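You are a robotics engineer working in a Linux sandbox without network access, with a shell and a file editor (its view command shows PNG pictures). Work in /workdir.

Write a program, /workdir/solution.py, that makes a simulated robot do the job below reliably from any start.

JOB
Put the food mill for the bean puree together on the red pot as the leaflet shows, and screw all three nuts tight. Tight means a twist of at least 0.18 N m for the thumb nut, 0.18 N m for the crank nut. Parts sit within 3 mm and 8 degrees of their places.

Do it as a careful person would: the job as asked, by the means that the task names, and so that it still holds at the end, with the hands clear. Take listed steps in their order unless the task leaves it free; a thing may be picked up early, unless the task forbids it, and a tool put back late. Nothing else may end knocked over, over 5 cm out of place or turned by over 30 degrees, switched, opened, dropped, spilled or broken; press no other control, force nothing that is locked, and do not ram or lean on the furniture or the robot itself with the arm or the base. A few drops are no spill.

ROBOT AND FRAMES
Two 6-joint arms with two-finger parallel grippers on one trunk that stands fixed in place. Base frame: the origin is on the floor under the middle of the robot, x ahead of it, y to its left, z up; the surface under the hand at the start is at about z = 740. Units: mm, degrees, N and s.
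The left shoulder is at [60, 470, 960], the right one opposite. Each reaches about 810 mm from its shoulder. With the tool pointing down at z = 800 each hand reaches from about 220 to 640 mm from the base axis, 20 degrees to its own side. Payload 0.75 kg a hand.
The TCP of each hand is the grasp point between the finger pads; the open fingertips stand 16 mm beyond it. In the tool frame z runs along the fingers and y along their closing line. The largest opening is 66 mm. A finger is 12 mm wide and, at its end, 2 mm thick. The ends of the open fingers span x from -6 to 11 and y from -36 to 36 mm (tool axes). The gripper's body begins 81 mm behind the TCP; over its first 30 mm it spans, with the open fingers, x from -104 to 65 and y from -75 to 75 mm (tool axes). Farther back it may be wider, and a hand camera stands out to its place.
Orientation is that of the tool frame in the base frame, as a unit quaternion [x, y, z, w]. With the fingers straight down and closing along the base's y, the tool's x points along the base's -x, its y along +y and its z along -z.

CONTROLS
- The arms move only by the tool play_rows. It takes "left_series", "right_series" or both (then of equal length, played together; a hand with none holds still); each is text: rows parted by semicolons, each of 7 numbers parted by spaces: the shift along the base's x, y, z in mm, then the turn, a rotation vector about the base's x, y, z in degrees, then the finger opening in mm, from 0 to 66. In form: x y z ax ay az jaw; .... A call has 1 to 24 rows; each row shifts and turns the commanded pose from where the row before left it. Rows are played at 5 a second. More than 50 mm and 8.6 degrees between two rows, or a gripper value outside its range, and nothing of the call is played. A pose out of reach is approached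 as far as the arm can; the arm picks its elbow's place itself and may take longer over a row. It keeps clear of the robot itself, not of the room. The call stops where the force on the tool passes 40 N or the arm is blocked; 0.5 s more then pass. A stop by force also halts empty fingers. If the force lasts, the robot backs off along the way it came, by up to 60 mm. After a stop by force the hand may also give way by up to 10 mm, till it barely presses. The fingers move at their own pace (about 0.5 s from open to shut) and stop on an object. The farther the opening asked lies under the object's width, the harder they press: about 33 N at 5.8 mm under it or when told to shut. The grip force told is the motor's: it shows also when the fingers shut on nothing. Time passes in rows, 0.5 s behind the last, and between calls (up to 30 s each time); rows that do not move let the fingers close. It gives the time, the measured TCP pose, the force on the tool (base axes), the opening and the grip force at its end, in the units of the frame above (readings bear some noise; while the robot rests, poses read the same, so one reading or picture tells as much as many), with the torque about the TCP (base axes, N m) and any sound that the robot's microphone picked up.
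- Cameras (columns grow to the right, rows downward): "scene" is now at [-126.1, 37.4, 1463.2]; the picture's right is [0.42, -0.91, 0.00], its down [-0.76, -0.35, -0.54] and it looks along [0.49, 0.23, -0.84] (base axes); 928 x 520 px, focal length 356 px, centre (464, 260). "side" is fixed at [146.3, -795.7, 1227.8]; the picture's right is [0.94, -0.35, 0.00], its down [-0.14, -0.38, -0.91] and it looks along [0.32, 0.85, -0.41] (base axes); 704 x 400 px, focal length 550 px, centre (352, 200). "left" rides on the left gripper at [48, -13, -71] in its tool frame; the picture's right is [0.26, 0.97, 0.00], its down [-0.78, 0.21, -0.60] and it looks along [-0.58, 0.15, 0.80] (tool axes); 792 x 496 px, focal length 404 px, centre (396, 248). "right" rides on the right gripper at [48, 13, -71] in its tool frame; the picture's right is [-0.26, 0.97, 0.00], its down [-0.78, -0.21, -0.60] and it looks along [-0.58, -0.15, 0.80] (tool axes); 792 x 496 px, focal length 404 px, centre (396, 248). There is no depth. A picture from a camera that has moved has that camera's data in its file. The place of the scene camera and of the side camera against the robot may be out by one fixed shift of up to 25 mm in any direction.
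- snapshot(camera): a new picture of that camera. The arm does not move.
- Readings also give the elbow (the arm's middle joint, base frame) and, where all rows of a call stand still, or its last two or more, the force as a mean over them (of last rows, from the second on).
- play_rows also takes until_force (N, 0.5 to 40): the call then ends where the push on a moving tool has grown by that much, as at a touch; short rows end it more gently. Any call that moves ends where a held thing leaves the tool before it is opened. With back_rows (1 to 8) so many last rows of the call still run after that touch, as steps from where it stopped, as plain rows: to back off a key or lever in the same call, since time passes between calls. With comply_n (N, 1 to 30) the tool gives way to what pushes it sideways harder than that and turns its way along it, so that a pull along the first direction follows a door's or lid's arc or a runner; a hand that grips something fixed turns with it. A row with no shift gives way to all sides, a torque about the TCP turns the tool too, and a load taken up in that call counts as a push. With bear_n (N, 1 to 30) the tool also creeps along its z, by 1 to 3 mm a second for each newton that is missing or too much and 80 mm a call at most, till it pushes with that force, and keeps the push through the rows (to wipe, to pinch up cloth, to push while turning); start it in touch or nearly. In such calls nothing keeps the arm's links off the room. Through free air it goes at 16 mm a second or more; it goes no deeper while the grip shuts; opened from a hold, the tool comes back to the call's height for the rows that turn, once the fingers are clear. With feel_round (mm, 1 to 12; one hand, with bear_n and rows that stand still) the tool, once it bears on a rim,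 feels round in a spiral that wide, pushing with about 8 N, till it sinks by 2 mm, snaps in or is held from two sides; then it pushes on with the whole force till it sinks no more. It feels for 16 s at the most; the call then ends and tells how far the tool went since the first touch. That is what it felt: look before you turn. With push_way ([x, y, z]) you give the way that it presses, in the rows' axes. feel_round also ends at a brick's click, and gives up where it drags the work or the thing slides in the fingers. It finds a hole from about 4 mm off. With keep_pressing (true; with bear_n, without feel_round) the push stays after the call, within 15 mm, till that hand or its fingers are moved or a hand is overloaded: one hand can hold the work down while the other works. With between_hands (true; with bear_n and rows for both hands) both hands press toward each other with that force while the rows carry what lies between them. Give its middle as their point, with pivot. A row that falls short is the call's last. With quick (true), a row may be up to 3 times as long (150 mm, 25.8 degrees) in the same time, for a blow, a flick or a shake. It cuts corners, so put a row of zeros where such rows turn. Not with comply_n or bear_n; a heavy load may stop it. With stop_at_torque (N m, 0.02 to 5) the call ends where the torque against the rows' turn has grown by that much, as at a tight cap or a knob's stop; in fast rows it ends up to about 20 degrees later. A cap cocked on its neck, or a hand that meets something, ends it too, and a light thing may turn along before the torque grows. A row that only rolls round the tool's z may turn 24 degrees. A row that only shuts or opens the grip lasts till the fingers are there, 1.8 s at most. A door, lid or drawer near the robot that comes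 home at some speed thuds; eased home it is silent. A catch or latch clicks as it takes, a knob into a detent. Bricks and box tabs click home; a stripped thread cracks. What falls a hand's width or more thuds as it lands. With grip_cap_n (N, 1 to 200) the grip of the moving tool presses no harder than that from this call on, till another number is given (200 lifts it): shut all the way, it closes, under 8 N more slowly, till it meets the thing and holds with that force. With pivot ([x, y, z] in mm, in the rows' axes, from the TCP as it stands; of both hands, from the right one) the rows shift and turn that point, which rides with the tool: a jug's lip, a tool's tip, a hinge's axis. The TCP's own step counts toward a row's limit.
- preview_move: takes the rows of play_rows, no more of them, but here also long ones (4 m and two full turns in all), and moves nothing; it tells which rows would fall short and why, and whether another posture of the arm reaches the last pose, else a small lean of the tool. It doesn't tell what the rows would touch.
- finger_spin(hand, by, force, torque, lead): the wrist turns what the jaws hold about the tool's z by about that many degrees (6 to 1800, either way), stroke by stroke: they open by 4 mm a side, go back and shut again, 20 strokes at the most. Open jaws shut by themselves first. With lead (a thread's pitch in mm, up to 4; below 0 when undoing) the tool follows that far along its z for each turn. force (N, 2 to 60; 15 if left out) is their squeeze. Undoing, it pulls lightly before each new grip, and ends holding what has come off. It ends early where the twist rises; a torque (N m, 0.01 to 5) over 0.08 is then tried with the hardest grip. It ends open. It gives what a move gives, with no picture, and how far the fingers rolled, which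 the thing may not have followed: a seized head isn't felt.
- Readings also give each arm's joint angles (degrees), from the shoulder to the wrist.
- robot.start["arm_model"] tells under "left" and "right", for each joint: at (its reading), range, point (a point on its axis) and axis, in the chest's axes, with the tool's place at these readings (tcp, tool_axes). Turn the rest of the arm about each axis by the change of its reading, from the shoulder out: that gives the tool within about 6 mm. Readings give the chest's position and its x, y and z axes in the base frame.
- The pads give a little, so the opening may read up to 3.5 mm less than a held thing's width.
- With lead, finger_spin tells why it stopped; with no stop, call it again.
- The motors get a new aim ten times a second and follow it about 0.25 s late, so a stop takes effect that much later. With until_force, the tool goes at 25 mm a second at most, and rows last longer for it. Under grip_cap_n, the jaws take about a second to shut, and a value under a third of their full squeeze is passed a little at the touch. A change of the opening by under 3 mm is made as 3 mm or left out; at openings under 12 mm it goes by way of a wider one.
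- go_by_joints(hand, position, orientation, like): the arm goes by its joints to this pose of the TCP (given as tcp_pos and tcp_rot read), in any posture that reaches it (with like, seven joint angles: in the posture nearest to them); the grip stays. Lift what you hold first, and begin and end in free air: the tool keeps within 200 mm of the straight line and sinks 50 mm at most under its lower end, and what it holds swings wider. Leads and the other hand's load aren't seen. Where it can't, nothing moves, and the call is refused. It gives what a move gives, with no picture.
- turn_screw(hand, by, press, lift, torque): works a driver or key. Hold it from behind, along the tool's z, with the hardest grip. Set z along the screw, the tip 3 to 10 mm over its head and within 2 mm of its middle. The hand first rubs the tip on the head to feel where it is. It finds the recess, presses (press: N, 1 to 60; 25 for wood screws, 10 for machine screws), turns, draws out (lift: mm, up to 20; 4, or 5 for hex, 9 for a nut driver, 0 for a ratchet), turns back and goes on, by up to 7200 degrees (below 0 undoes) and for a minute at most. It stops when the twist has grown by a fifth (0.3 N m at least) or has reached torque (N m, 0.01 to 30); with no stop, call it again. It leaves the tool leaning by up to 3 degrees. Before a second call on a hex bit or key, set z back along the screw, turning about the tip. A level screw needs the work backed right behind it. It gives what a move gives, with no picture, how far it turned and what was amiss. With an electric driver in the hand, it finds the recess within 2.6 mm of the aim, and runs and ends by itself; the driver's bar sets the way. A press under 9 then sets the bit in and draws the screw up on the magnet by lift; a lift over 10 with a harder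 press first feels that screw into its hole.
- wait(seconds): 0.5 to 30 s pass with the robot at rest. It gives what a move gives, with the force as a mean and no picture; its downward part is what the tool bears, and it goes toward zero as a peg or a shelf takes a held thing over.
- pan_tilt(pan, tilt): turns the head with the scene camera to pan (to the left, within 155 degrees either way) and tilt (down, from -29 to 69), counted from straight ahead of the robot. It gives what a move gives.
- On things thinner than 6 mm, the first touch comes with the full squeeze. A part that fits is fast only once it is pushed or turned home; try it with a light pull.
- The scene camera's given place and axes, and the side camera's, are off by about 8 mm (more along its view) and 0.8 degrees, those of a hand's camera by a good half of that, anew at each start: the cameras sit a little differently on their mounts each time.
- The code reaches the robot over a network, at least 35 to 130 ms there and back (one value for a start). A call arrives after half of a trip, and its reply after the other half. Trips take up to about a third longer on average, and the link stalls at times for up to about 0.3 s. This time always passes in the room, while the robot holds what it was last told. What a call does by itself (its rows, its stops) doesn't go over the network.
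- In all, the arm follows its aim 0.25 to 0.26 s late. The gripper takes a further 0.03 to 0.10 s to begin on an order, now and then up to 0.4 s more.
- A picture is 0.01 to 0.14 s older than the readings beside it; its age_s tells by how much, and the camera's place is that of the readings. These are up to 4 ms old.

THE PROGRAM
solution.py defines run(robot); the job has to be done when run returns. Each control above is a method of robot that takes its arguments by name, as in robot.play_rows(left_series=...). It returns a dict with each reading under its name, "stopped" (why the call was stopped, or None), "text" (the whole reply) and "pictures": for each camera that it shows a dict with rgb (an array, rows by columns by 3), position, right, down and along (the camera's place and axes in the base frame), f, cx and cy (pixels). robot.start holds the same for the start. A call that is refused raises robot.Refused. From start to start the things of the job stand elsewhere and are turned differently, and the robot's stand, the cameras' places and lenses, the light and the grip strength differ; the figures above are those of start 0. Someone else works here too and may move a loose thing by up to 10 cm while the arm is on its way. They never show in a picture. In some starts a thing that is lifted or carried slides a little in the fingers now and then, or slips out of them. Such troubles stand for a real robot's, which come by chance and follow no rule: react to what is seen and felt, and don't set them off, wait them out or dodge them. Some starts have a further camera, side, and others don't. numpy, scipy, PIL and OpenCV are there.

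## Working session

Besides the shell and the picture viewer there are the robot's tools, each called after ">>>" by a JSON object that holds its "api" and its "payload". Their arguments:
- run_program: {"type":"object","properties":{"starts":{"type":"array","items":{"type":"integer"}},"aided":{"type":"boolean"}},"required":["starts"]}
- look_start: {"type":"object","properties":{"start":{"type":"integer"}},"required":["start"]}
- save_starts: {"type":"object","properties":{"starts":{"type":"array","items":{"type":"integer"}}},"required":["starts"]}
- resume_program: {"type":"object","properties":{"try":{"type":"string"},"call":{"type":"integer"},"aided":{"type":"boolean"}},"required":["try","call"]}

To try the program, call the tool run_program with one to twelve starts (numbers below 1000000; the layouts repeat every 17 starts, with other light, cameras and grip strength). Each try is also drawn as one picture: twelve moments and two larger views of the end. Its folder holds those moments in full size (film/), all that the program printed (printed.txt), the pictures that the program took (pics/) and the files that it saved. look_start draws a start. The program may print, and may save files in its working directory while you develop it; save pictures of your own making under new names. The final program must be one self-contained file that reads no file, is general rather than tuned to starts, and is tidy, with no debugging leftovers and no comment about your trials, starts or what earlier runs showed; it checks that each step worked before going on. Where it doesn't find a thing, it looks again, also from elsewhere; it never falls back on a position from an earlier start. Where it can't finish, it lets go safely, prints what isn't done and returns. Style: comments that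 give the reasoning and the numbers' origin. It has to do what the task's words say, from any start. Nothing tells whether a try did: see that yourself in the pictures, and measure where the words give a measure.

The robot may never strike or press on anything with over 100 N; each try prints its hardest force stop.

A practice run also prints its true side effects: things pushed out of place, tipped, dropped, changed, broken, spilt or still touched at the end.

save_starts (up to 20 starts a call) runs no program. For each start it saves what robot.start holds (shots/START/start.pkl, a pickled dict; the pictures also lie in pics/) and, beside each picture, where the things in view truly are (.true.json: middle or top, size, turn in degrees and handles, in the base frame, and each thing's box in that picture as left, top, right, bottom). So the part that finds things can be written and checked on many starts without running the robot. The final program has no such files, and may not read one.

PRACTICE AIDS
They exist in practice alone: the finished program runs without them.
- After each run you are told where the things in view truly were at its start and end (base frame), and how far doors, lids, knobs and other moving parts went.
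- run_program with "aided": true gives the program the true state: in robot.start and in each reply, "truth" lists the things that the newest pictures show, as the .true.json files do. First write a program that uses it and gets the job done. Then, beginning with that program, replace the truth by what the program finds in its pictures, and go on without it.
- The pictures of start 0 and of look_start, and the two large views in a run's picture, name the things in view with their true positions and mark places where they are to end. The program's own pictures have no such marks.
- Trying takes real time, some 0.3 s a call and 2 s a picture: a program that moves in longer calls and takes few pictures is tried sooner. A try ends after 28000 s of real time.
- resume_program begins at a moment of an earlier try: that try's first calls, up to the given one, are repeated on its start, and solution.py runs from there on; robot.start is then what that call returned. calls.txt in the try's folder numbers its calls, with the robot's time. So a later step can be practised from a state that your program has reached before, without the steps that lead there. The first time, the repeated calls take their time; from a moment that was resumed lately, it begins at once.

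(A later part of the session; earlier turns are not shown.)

View /tmp/sc_a.png

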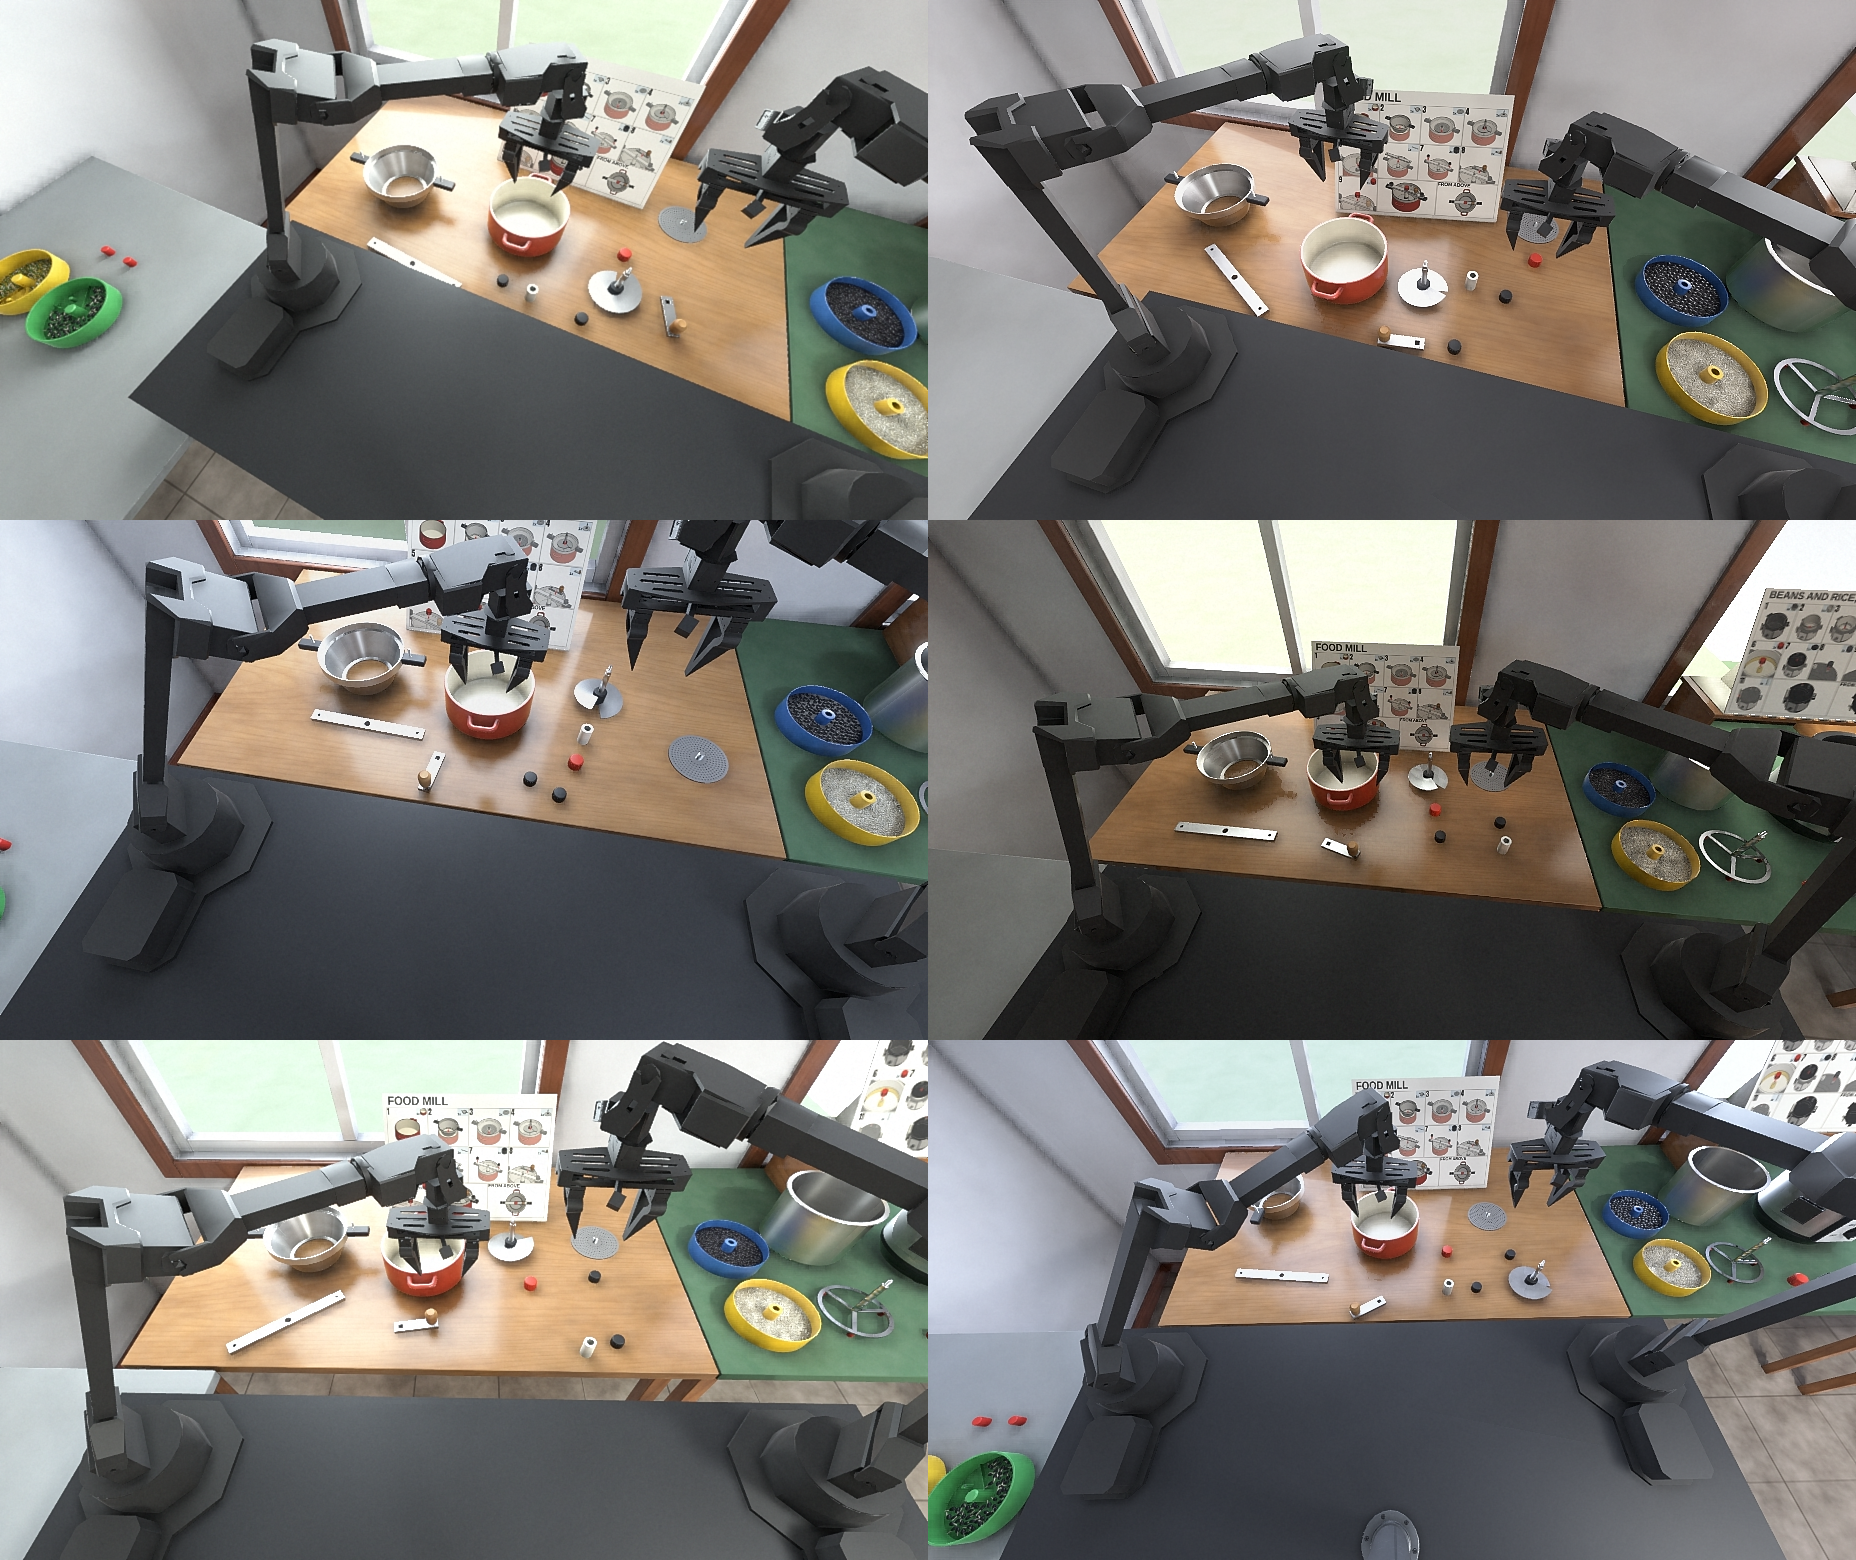

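View /tmp/sc_b.png

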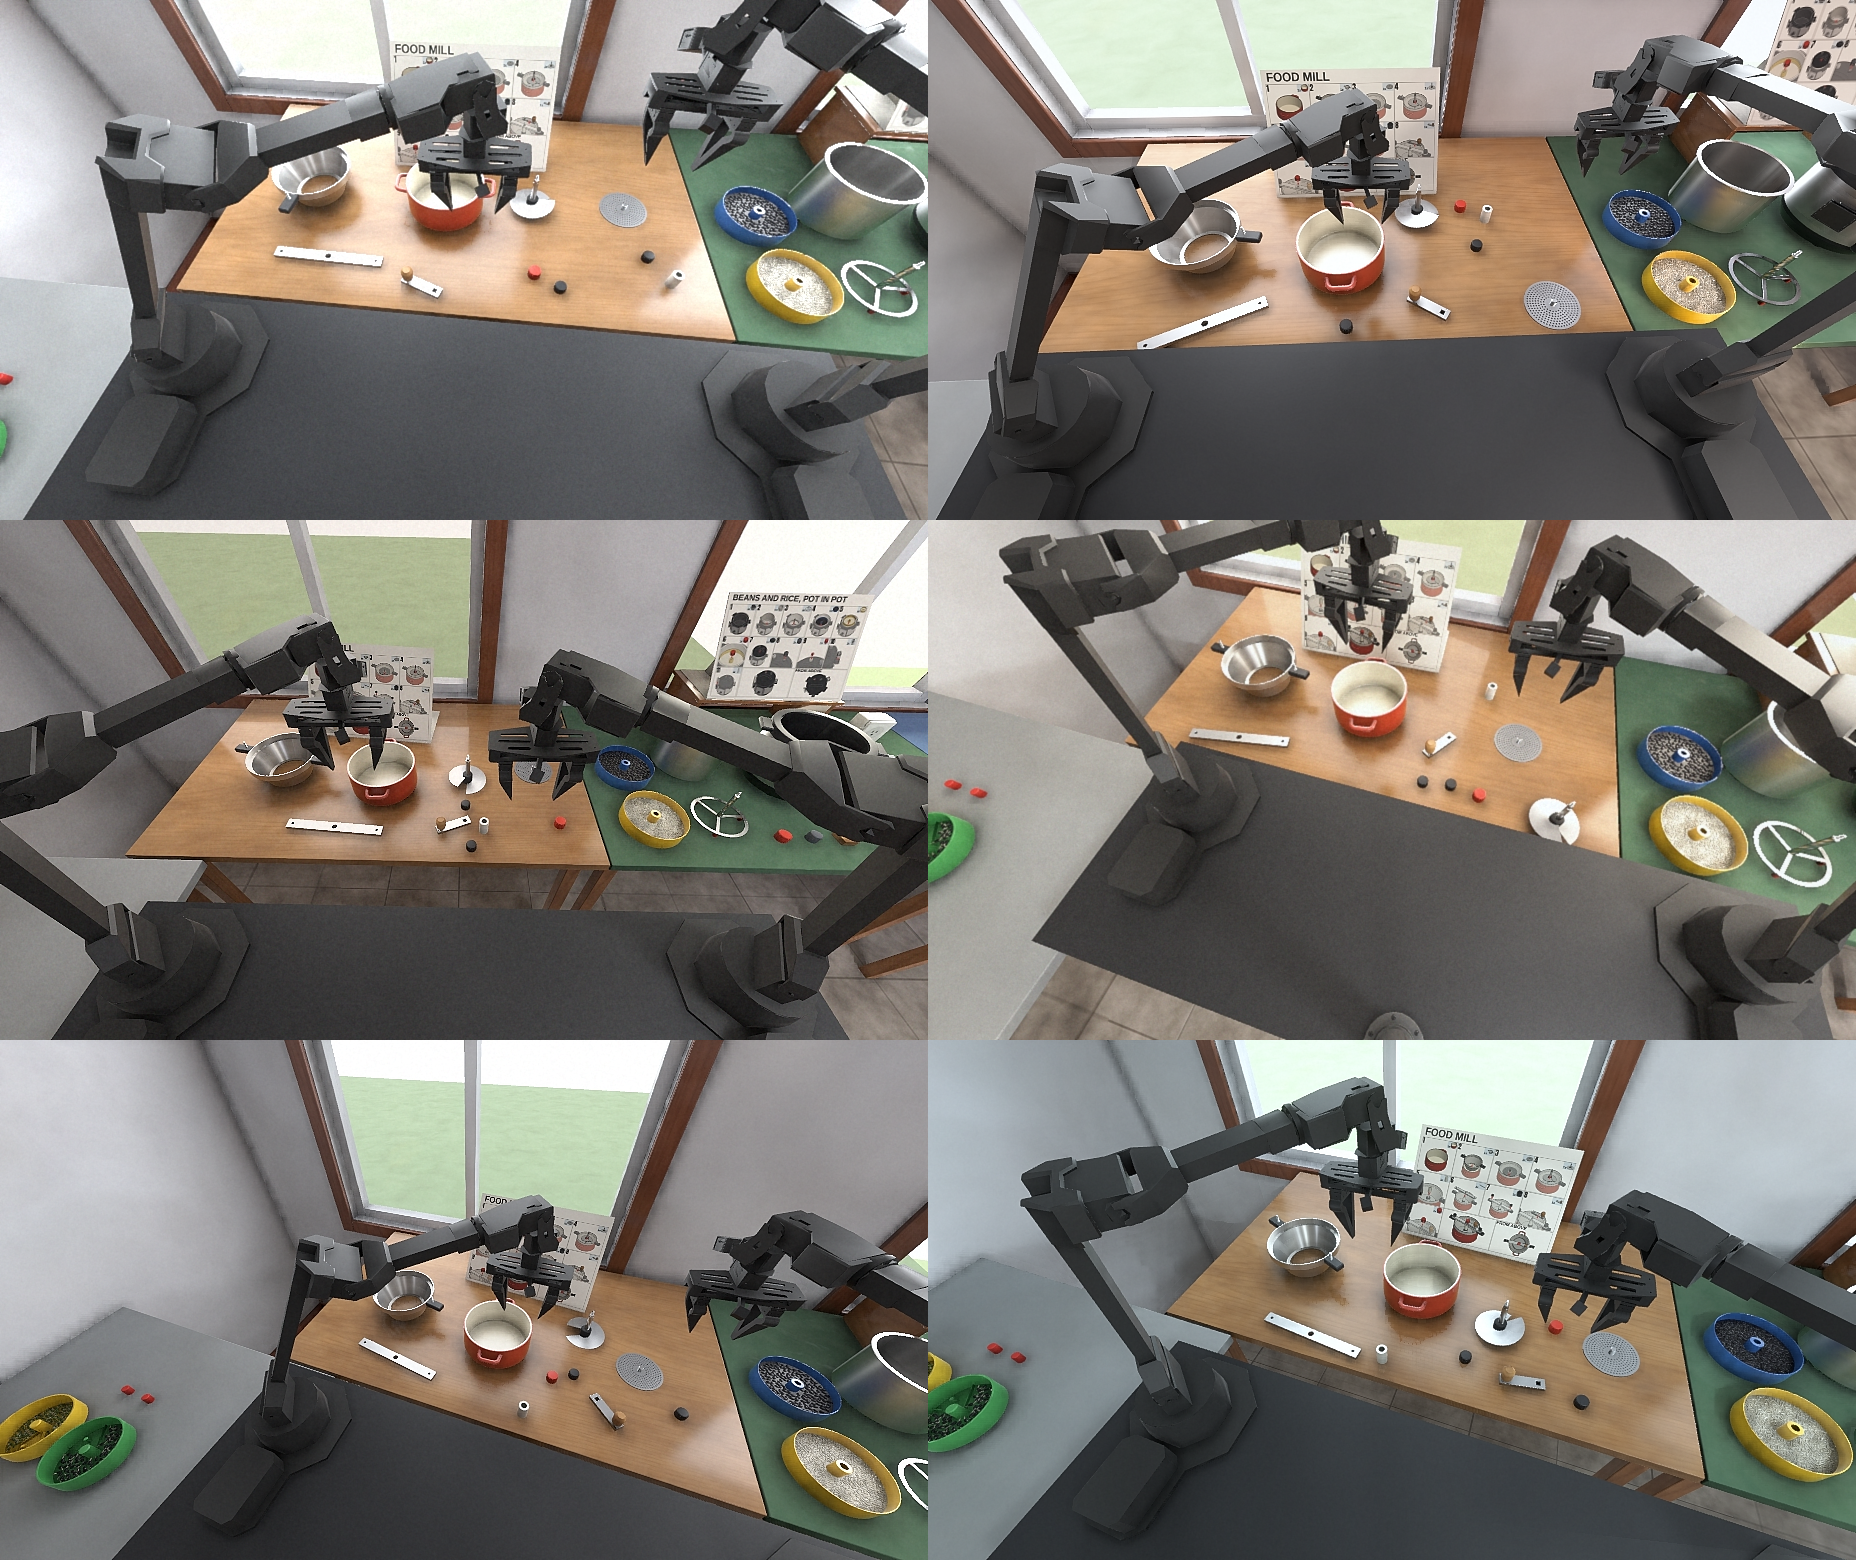

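>>> {"api": "look_start", "payload": {"start": 6}}

```text
t: 0.0
left_tcp_pos: [286.2, 37.6, 1034.0]
left_tcp_rot: [0.002, 1.0, 0.011, -0.005]
left_wrist_force: [0.0, 1.2, 1.1]
left_ft_torque: [-0.02, 0.0, 0.05]
left_gripper_width: 65.9
left_grip_force: 0.0
left_joint angles: [62.4, 28.5, 0.0, 54.2, 0.0, 98.7, 62.1]
left_elbow: [151.2, 297.0, 1195.0]
right_tcp_pos: [334.5, -251.4, 1104.0]
right_tcp_rot: [-0.002, 1.0, -0.006, -0.005]
right_wrist_force: [-1.6, -1.0, 0.1]
right_ft_torque: [-0.03, -0.01, 0.0]
right_gripper_width: 65.9
right_grip_force: 0.0
right_joint angles: [38.6, -0.4, 0.0, 82.2, -0.1, 99.2, 38.4]
right_elbow: [104.9, -434.0, 1259.9]
chest position: [-0.1, -0.0, 959.9]
chest axes: [[1.0, 0.0004, 0.0], [-0.0004, 1.0, 0.0], [0.0, 0.0, 1.0]]
head pan, tilt: [5.7, 56.0]
pictures: runs/002_start6/pics/000_scene.png, runs/002_start6/pics/000_right.png, runs/002_start6/pics/000_left.png, runs/002_start6/pics/000_side.png
```

```bash
cd /workdir; mkdir -p dev; cat > dev/base0.py <<'E'
import numpy as np, json, pickle
from scipy.spatial.transform import Rotation as Rot
R0=np.diag([-1.,1,-1])
def Rz(a): return Rot.from_euler('z',a,degrees=True).as_matrix()
def Ry(a): return Rot.from_euler('y',a,degrees=True).as_matrix()
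def Rx(a): return Rot.from_euler('x',a,degrees=True).as_matrix()
class B:
    def __init__(s,robot):
        s.r=robot; s.last=dict(robot.start); s.jaw={'left':66,'right':66}; s.log=[]
    def pose(s,h):
        return np.array(s.last[h+'_tcp_pos']),Rot.from_quat(s.last[h+'_tcp_rot']).as_matrix()
    def upd(s,o):
        s.last.update(o); return o
    def go(s,h,p,R,jaw=None,step=30,**kw):
        p0,Ra=s.pose(h)
        if jaw is not None: s.jaw[h]=jaw
        d=np.array(p)-p0; rv=Rot.from_matrix(R@Ra.T).as_rotvec(degrees=True)
        n=int(max(1,np.ceil(np.linalg.norm(d)/step),np.ceil(np.linalg.norm(rv)/8)))
        row=' '.join('%.3f'%v for v in [*(d/n),*(rv/n),s.jaw[h]])
        while n>0:
            k=min(n,24); n-=k
            o=s.upd(s.r.play_rows(**{h+'_series':';'.join([row]*k)},**kw))
        p1,R1=s.pose(h)
        print(h,'go',np.round(p),'err',np.round(p1-p,1),np.round(Rot.from_matrix(R1@R.T).as_rotvec(degrees=True),1),o['stopped'],list(o.get('pictures',{})))
        return o
    def snap(s,c):
        o=s.r.snapshot(camera=c); return o
E
cat dev/base0.py > solution.py; cat >> solution.py <<'E'
def run(robot):
    b=B(robot)
    print(robot.start.keys()); print(robot.start.get('truth'))
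    o=b.go('right',[330,-330,1050],R0)
    print(o['text']); print(o.keys())
    o=b.go('left',[520,100,1030],Ry(-20)@R0)
    o=b.snap('left'); print(o['text']); print(o.keys()); print({k:v for k,v in o['pictures']['left'].items() if k!='rgb'})
    for y,z,x in ((160,1000,620),(0,1000,620),(0,900,570),(160,900,570)):
        b.go('left',[x,y+20,z],Ry(-20)@R0); b.snap('left')
    b.go('left',[430,474,950],R0); b.snap('left')
    b.go('left',[380,380,900],R0); b.snap('left')
    b.go('left',[240,336,900],R0); b.snap('left')
    b.go('right',[330,-111,900],R0); b.snap('right')
    b.go('right',[590,-232,900],R0); b.go('right',[590,-232,800],R0); b.snap('right')
    b.go('right',[330,-234,900],R0);b.go('right',[330,-234,830],R0); b.snap('right')
E
```

```text
(no output)
```

>>> {"api": "run_program", "payload": {"starts": [0], "aided": true}}

```text
start 0: the program ran to its end; ended at 26 s after 25 calls; force stops 0; side effects: none; picture: runs/003_start0/film.png
truly, at the start (base frame, mm): enamel pot middle [450.0, 134.0, 782.0], turned -87.0 degrees; mill bowl middle [434.0, 474.0, 790.0], turned -88.0 degrees; sieve disc middle [629.0, -232.0, 749.0], turned 69.0 degrees; mill paddle middle [357.0, -111.0, 792.0], turned 3.0 degrees; spacer bush middle [266.0, 57.0, 761.0], turned -135.0 degrees; bridge bar middle [231.0, 336.0, 745.0], turned -96.0 degrees; crank middle [347.0, -234.0, 763.0], turned -164.0 degrees; thumb nut middle [276.0, 127.0, 749.0], turned -32.0 degrees; thumb nut middle [259.0, -61.0, 749.0], turned 122.0 degrees; crank nut middle [463.0, -113.0, 751.0], turned -59.0 degrees; leaflet middle [739.0, 77.0, 873.0], turned -92.0 degrees
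truly, at the end (base frame, mm): enamel pot middle [450.0, 134.0, 782.0], turned -87.0 degrees; mill bowl middle [434.0, 474.0, 790.0], turned -88.0 degrees; sieve disc middle [629.0, -232.0, 749.0], turned 69.0 degrees; mill paddle middle [357.0, -111.0, 792.0], turned 3.0 degrees; spacer bush middle [266.0, 57.0, 761.0], turned -135.0 degrees; bridge bar middle [231.0, 336.0, 745.0], turned -96.0 degrees; crank middle [347.0, -234.0, 763.0], turned -164.0 degrees; thumb nut middle [276.0, 127.0, 749.0], turned -32.0 degrees; thumb nut middle [259.0, -61.0, 749.0], turned 122.0 degrees; crank nut middle [463.0, -113.0, 751.0], turned -59.0 degrees; rice pan middle [312.0, -614.0, 761.0], turned -90.0 degrees; bean pan middle [510.0, -598.0, 761.0], turned -90.0 degrees
.2] [ 0.1  0.2 -0.3] None []
t: 1.8
left_tcp_pos: [334.2, 114.3, 1013.0]
left_tcp_rot: [0.002, 1.0, 0.009, -0.005]
left_wrist_force: [2.6, -4.4, 1.3]
left_ft_torque: [0.05, 0.08, -0.06]
left_gripper_width: 66.1
left_grip_force: 0.0
left_joint angles: [52.4, 18.9, 0.0, 73.4, -0.1, 88.9, 52.2]
left_elbow: [154.1, 348.0, 1225.0]
right_tcp_pos: [331.2, -330.3, 1050.2]
right_tcp_rot: [0.003, 1.0, 0.001, -0.002]
right_wrist_force: [5.1, 3.2, 1.4]
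right_ft_torque: [0.01, 0.01, -0.09]
right_gripper_width: 66.1
right_grip_force: 0.0
right_joint angles: [27.1, -10.1, 0.0, 103.1, 0.2, 87.2, 27.4]
right_elbow: [66.0, -467.0, 1266.0]
right joints allow a turn about the tool's z of: [140.0, -200.0]
chest position: [0.1, -0.2, 959.9]
chest axes: [[1.0, 0.0, 0.0], [0.0, 1.0, 0.0], [0.0, 0.0, 1.0]]
head pan, tilt: [24.8, 57.1]
dict_keys(['stopped', 'text', 't', 'left_tcp_pos', 'left_tcp_rot', 'left_wrist_force', 'left_ft_torque', 'left_gripper_width', 'left_grip_force', 'left_joint angles', 'left_elbow', 'right_tcp_pos', 'right_tcp_rot', 'right_wrist_force', 'right_ft_torque', 'right_gripper_width', 'right_grip_force', 'right_joint angles', 'right_elbow', "right joints allow a turn about the tool's z of", 'chest position', 'chest axes', 'head pan, tilt', 'truth', 'pictures'])
left go [ 520  100 1030] err [ 0.2 -1.7 -2.6] [-0.1  0.7 -0. ] None []
taken
dict_keys(['stopped', 'text', 'taken', 'truth', 'pictures'])
{'position': array([ 451.5,   84.8, 1077.6]), 'right': array([-0.2401,  0.9668, -0.0868]), 'down': array([0.535 , 0.2064, 0.8193]), 'along': array([ 0.8101,  0.1502, -0.5668]), 'f': 403.6, 'cx': 396.0, 'cy': 248.0, 'age_s': 0.047}
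left go [ 620  180 1000] err [-21.5 -14.3   5.9] [-0.4 -0.1  0.2] None []
left go [ 620   20 1000] err [-21.3 145.4   5.2] [-0.4 -0.2  0.1] None []
left go [570  20 900] err [ 20.4 122.9  86.6] [-0.1  0.2 -0.6] None []
left go [570 180 900] err [ -2.   -1.4 -10.8] [ 0.4  0.7 -0.4] None []
left go [430 474 950] err [ 3.9  0.8 15.2] [-1.  -1.1  1.3] None []
left go [380 380 900] err [-2.7  0.4  4.3] [ 0.3 -0.1 -0.2] None []
left go [240 336 900] err [3.7 0.3 2.3] [ 0.3 -0.5  0.1] None []
right go [ 330 -111  900] err [-3.1 -4.  -0.5] [-0.1  0.   0.2] None []
right go [ 590 -232  900] err [-0.7  2.2 -4.2] [-0.1  0.8 -0.1] None []
right go [ 590 -232  800] err [-1.5  2.1 -0.2] [ 0.3 -0.2  0.5] None []
right go [ 330 -234  900] err [ 4.8 -0.2  4.9] [-0.2 -0.3 -0.1] None []
right go [ 330 -234  830] err [ 0.1 -1.6  6.3] [ 0.5 -1.1 -0.1] None []
```

```bash
cd /workdir; ls runs/003_start0 runs/003_start0/pics; cat runs/003_start0/calls.txt | cut -c1-250; head -c 1500 runs/003_start0/printed.txt
```

```text
runs/003_start0:
calls.txt
film
film.png
pics
printed.txt
solution.py

runs/003_start0/pics:
000_left.json
000_left.png
000_right.json
000_right.png
000_scene.json
000_scene.png
000_side.json
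000_side.png
003_left.json
003_left.png
006_left.json
006_left.png
008_left.json
008_left.png
010_left.json
010_left.png
012_left.json
012_left.png
015_left.json
015_left.png
017_left.json
017_left.png
019_left.json
019_left.png
022_right.json
022_right.png
025_right.json
025_right.png
029_right.json
029_right.png
1 1.8 s play_rows
2 4.0 s play_rows
3 4.0 s snapshot
4 5.6 s play_rows
5 5.7 s snapshot
6 6.4 s play_rows
7 6.5 s snapshot
8 7.5 s play_rows
9 7.7 s snapshot
10 9.1 s play_rows
11 9.1 s snapshot
12 12.1 s play_rows
13 12.2 s snapshot
14 13.7 s play_rows
15 13.8 s snapshot
16 15.4 s play_rows
17 15.4 s snapshot
18 17.8 s play_rows
19 17.9 s snapshot
20 20.4 s play_rows
21 21.8 s play_rows
22 21.9 s snapshot
23 24.4 s play_rows
24 25.6 s play_rows
25 25.6 s snapshot
dict_keys(['stopped', 'text', 't', 'left_tcp_pos', 'left_tcp_rot', 'left_wrist_force', 'left_ft_torque', 'left_gripper_width', 'left_grip_force', 'left_joint angles', 'left_elbow', 'right_tcp_pos', 'right_tcp_rot', 'right_wrist_force', 'right_ft_torque', 'right_gripper_width', 'right_grip_force', 'right_joint angles', 'right_elbow', 'chest position', 'chest axes', 'head pan, tilt', 'truth', 'pictures', 'arm_model'])
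[{'name': 'enamel pot', 'centre': [450.0, 134.0, 782.0], 'size': [190.0, 253.0, 85.0], 'yaw': -87.0, 'tilt': 0, 'foot_top_z': [740.0, 825.0]}, {'name': 'mill bowl', 'centre': [434.0, 474.0, 790.0], 'size': [296.0, 192.0, 100.0], 'yaw': -88.0, 'tilt': 0, 'foot_top_z': [740.0, 840.0]}, {'name': 'sieve disc', 'centre': [629.0, -232.0, 749.0], 'size': [119.0, 119.0, 19.0], 'yaw': 69.0, 'tilt': 0, 'foot_top_z': [740.0, 759.0]}, {'name': 'mill paddle', 'centre': [357.0, -111.0, 792.0], 'size': [112.0, 112.0, 104.0], 'yaw': 3.0, 'tilt': 0, 'foot_top_z': [740.0, 844.0]}, {'name': 'spacer bush', 'centre': [266.0, 57.0, 761.0], 'size': [24.0, 23.0, 41.0], 'yaw': -135.0, 'tilt': 0, 'foot_top_z': [740.0, 781.0]}, {'name': 'bridge bar', 'centre': [231.0, 336.0, 745.0], 'size': [254.0, 26.0, 10.0], 'yaw': -96.0, 'tilt': 0, 'foot_top_z': [740.0, 750.0]}, {'name': 'crank', 'centre': [347.0, -234.0, 763.0], 'size': [94.0, 27.0, 46.0], 'yaw': -164.0, 'tilt': 0, 'foot_top_z': [740.0, 786.0]}, {'name': 'thumb nut', 'centre': [276.0, 127.0, 749.0], 'size': [26.0, 26.0, 19.0], 'yaw': -
```

View /workdir/runs/003_start0/pics/003_left.png

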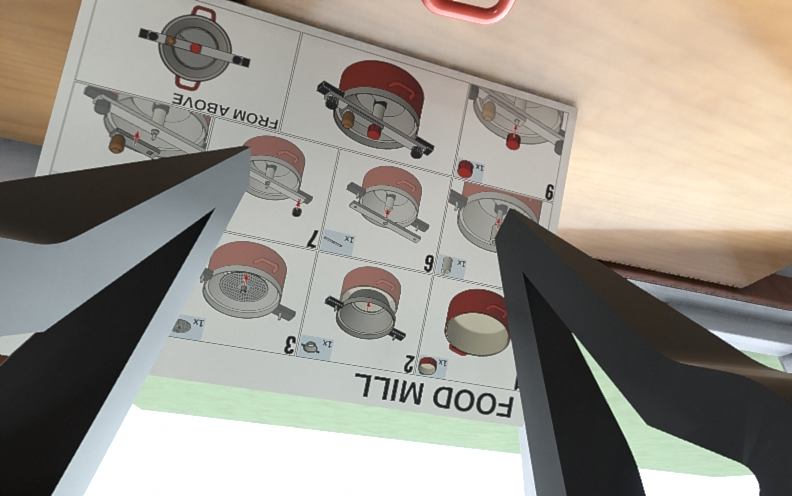

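```bash
cd /workdir; cat > dev/mont.py <<'E'
import sys
from PIL import Image, ImageDraw
# usage: mont.py out cols scale rot files...
out,cols,sc,rot=sys.argv[1],int(sys.argv[2]),float(sys.argv[3]),int(sys.argv[4])
ims=[]
for f in sys.argv[5:]:
    im=Image.open(f).convert('RGB')
    if rot: im=im.rotate(rot,expand=True)
    im=im.resize((int(im.width*sc),int(im.height*sc)),Image.LANCZOS)
    ImageDraw.Draw(im).text((3,3),f.split('/')[-1],fill=(255,0,255)); ims.append(im)
w=max(i.width for i in ims);h=max(i.height for i in ims)
W=Image.new('RGB',(w*cols,h*((len(ims)+cols-1)//cols)))
for i,im in enumerate(ims): W.paste(im,((i%cols)*w,(i//cols)*h))
W.save(out)
E
python3 dev/mont.py /tmp/m.png 2 1.2 180 runs/003_start0/pics/0{06,08,10,12}_left.png
```

```text
(no output)
```

View /tmp/m.png

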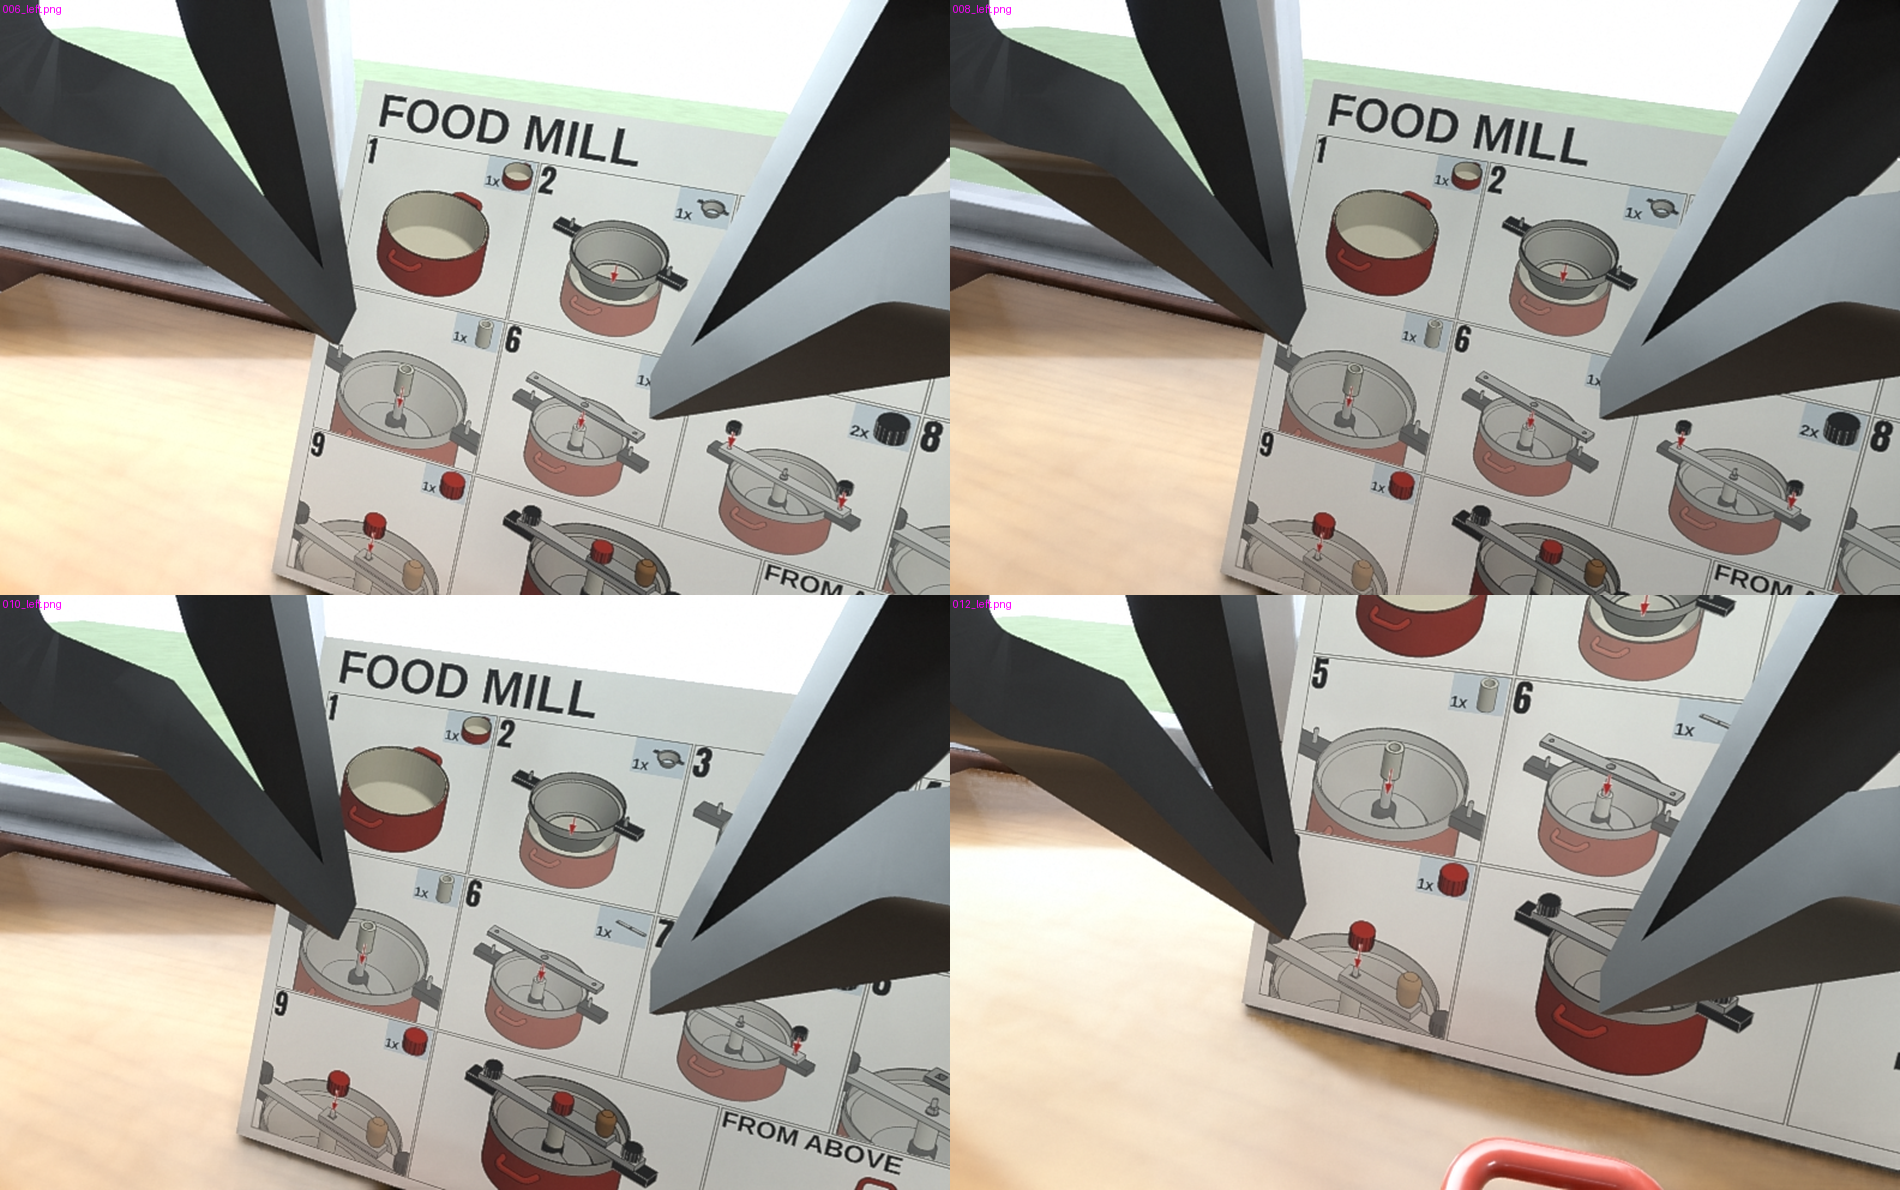

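```bash
cd /workdir; python3 dev/mont.py /tmp/m.png 2 1.2 0 runs/003_start0/pics/0{15,17,19}_left.png runs/003_start0/pics/0{22,25,29}_right.png
cat > /tmp/a.py <<'E'
import json,glob,pickle
import numpy as np
for s in range(17):
    T={}
    for f in glob.glob(f'shots/{s}/pics/*.true.json'):
        for t in json.load(open(f))['things']:
            T[(t['name'],tuple(t['centre']))]=t
    o=[]
    for k in sorted(T):
        if k[0] in('leaflet','bean pan','rice pan'): continue
        c=np.array(k[1][:2]); o.append('%s %d/%d'%(k[0].replace('mill ','').replace(' ','')[:8],np.linalg.norm(c-[60,470]),np.linalg.norm(c-[60,-470])))
    print(s,' | '.join(o))
E
python3 /tmp/a.py
```

```text
0 bridgeba 217/823 | crank 760/371 | cranknut 708/538 | enamelpo 514/718 | bowl 374/1015 | paddle 652/465 | sievedis 903/616 | spacerbu 461/565 | thumbnut 567/454 | thumbnut 405/634
1 bridgeba 242/1013 | crank 404/606 | cranknut 770/566 | enamelpo 379/813 | bowl 479/1212 | paddle 494/647 | sievedis 847/672 | spacerbu 596/585 | thumbnut 506/512 | thumbnut 653/515
2 bridgeba 366/852 | crank 398/665 | cranknut 677/455 | enamelpo 592/686 | bowl 494/960 | paddle 816/575 | sievedis 932/376 | spacerbu 723/493 | thumbnut 618/428 | thumbnut 575/492
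3 bridgeba 273/964 | crank 397/680 | cranknut 657/565 | enamelpo 538/803 | bowl 475/1072 | paddle 714/660 | sievedis 870/590 | spacerbu 750/382 | thumbnut 624/502 | thumbnut 784/440
4 bridgeba 334/944 | crank 463/687 | cranknut 732/564 | enamelpo 600/777 | bowl 544/1033 | paddle 784/687 | sievedis 962/615 | spacerbu 733/366 | thumbnut 804/342 | thumbnut 871/507
5 bridgeba 361/817 | crank 468/559 | cranknut 746/482 | enamelpo 653/656 | bowl 605/1004 | paddle 892/283 | sievedis 942/546 | spacerbu 677/400 | thumbnut 752/348 | thumbnut 897/385
6 bridgeba 303/883 | crank 404/650 | cranknut 646/459 | enamelpo 597/756 | bowl 502/1053 | paddle 760/617 | sievedis 954/524 | spacerbu 930/297 | thumbnut 684/396 | thumbnut 914/370
7 bridgeba 235/855 | crank 616/437 | cranknut 856/580 | enamelpo 529/660 | bowl 408/963 | paddle 756/623 | sievedis 867/251 | spacerbu 879/519 | thumbnut 441/574 | thumbnut 802/457
8 bridgeba 386/881 | crank 586/621 | cranknut 831/439 | enamelpo 582/878 | bowl 574/1152 | paddle 731/713 | sievedis 915/650 | spacerbu 643/550 | thumbnut 585/542 | thumbnut 655/640
9 bridgeba 224/1039 | crank 531/625 | cranknut 573/464 | enamelpo 449/830 | bowl 432/1128 | paddle 727/315 | sievedis 723/526 | spacerbu 738/689 | thumbnut 453/584 | thumbnut 515/530
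10 bridgeba 276/910 | crank 697/424 | cranknut 602/562 | enamelpo 525/742 | bowl 467/1046 | paddle 774/647 | sievedis 843/498 | spacerbu 494/546 | thumbnut 873/368 | thumbnut 663/539
11 bridgeba 281/908 | crank 634/493 | cranknut 775/578 | enamelpo 562/826 | bowl 504/1114 | paddle 652/628 | sievedis 860/492 | spacerbu 367/736 | thumbnut 736/399 | thumbnut 539/606
12 bridgeba 254/949 | crank 309/750 | cranknut 769/727 | enamelpo 548/811 | bowl 455/1088 | paddle 604/614 | sievedis 744/516 | spacerbu 699/401 | thumbnut 548/538 | thumbnut 465/653
13 bridgeba 289/1050 | crank 460/634 | cranknut 734/493 | enamelpo 539/839 | bowl 510/1101 | paddle 682/705 | sievedis 814/604 | spacerbu 582/499 | thumbnut 738/382 | thumbnut 420/702
14 bridgeba 264/911 | crank 455/622 | cranknut 588/548 | enamelpo 501/863 | bowl 434/1133 | paddle 685/729 | sievedis 670/404 | spacerbu 516/578 | thumbnut 546/651 | thumbnut 772/582
15 bridgeba 273/868 | crank 486/599 | cranknut 737/443 | enamelpo 604/723 | bowl 449/986 | paddle 753/580 | sievedis 943/536 | spacerbu 662/471 | thumbnut 887/277 | thumbnut 812/369
16 bridgeba 383/953 | crank 628/534 | cranknut 609/462 | enamelpo 458/764 | bowl 529/1171 | paddle 777/453 | sievedis 940/652 | spacerbu 523/635 | thumbnut 536/492 | thumbnut 505/594
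```

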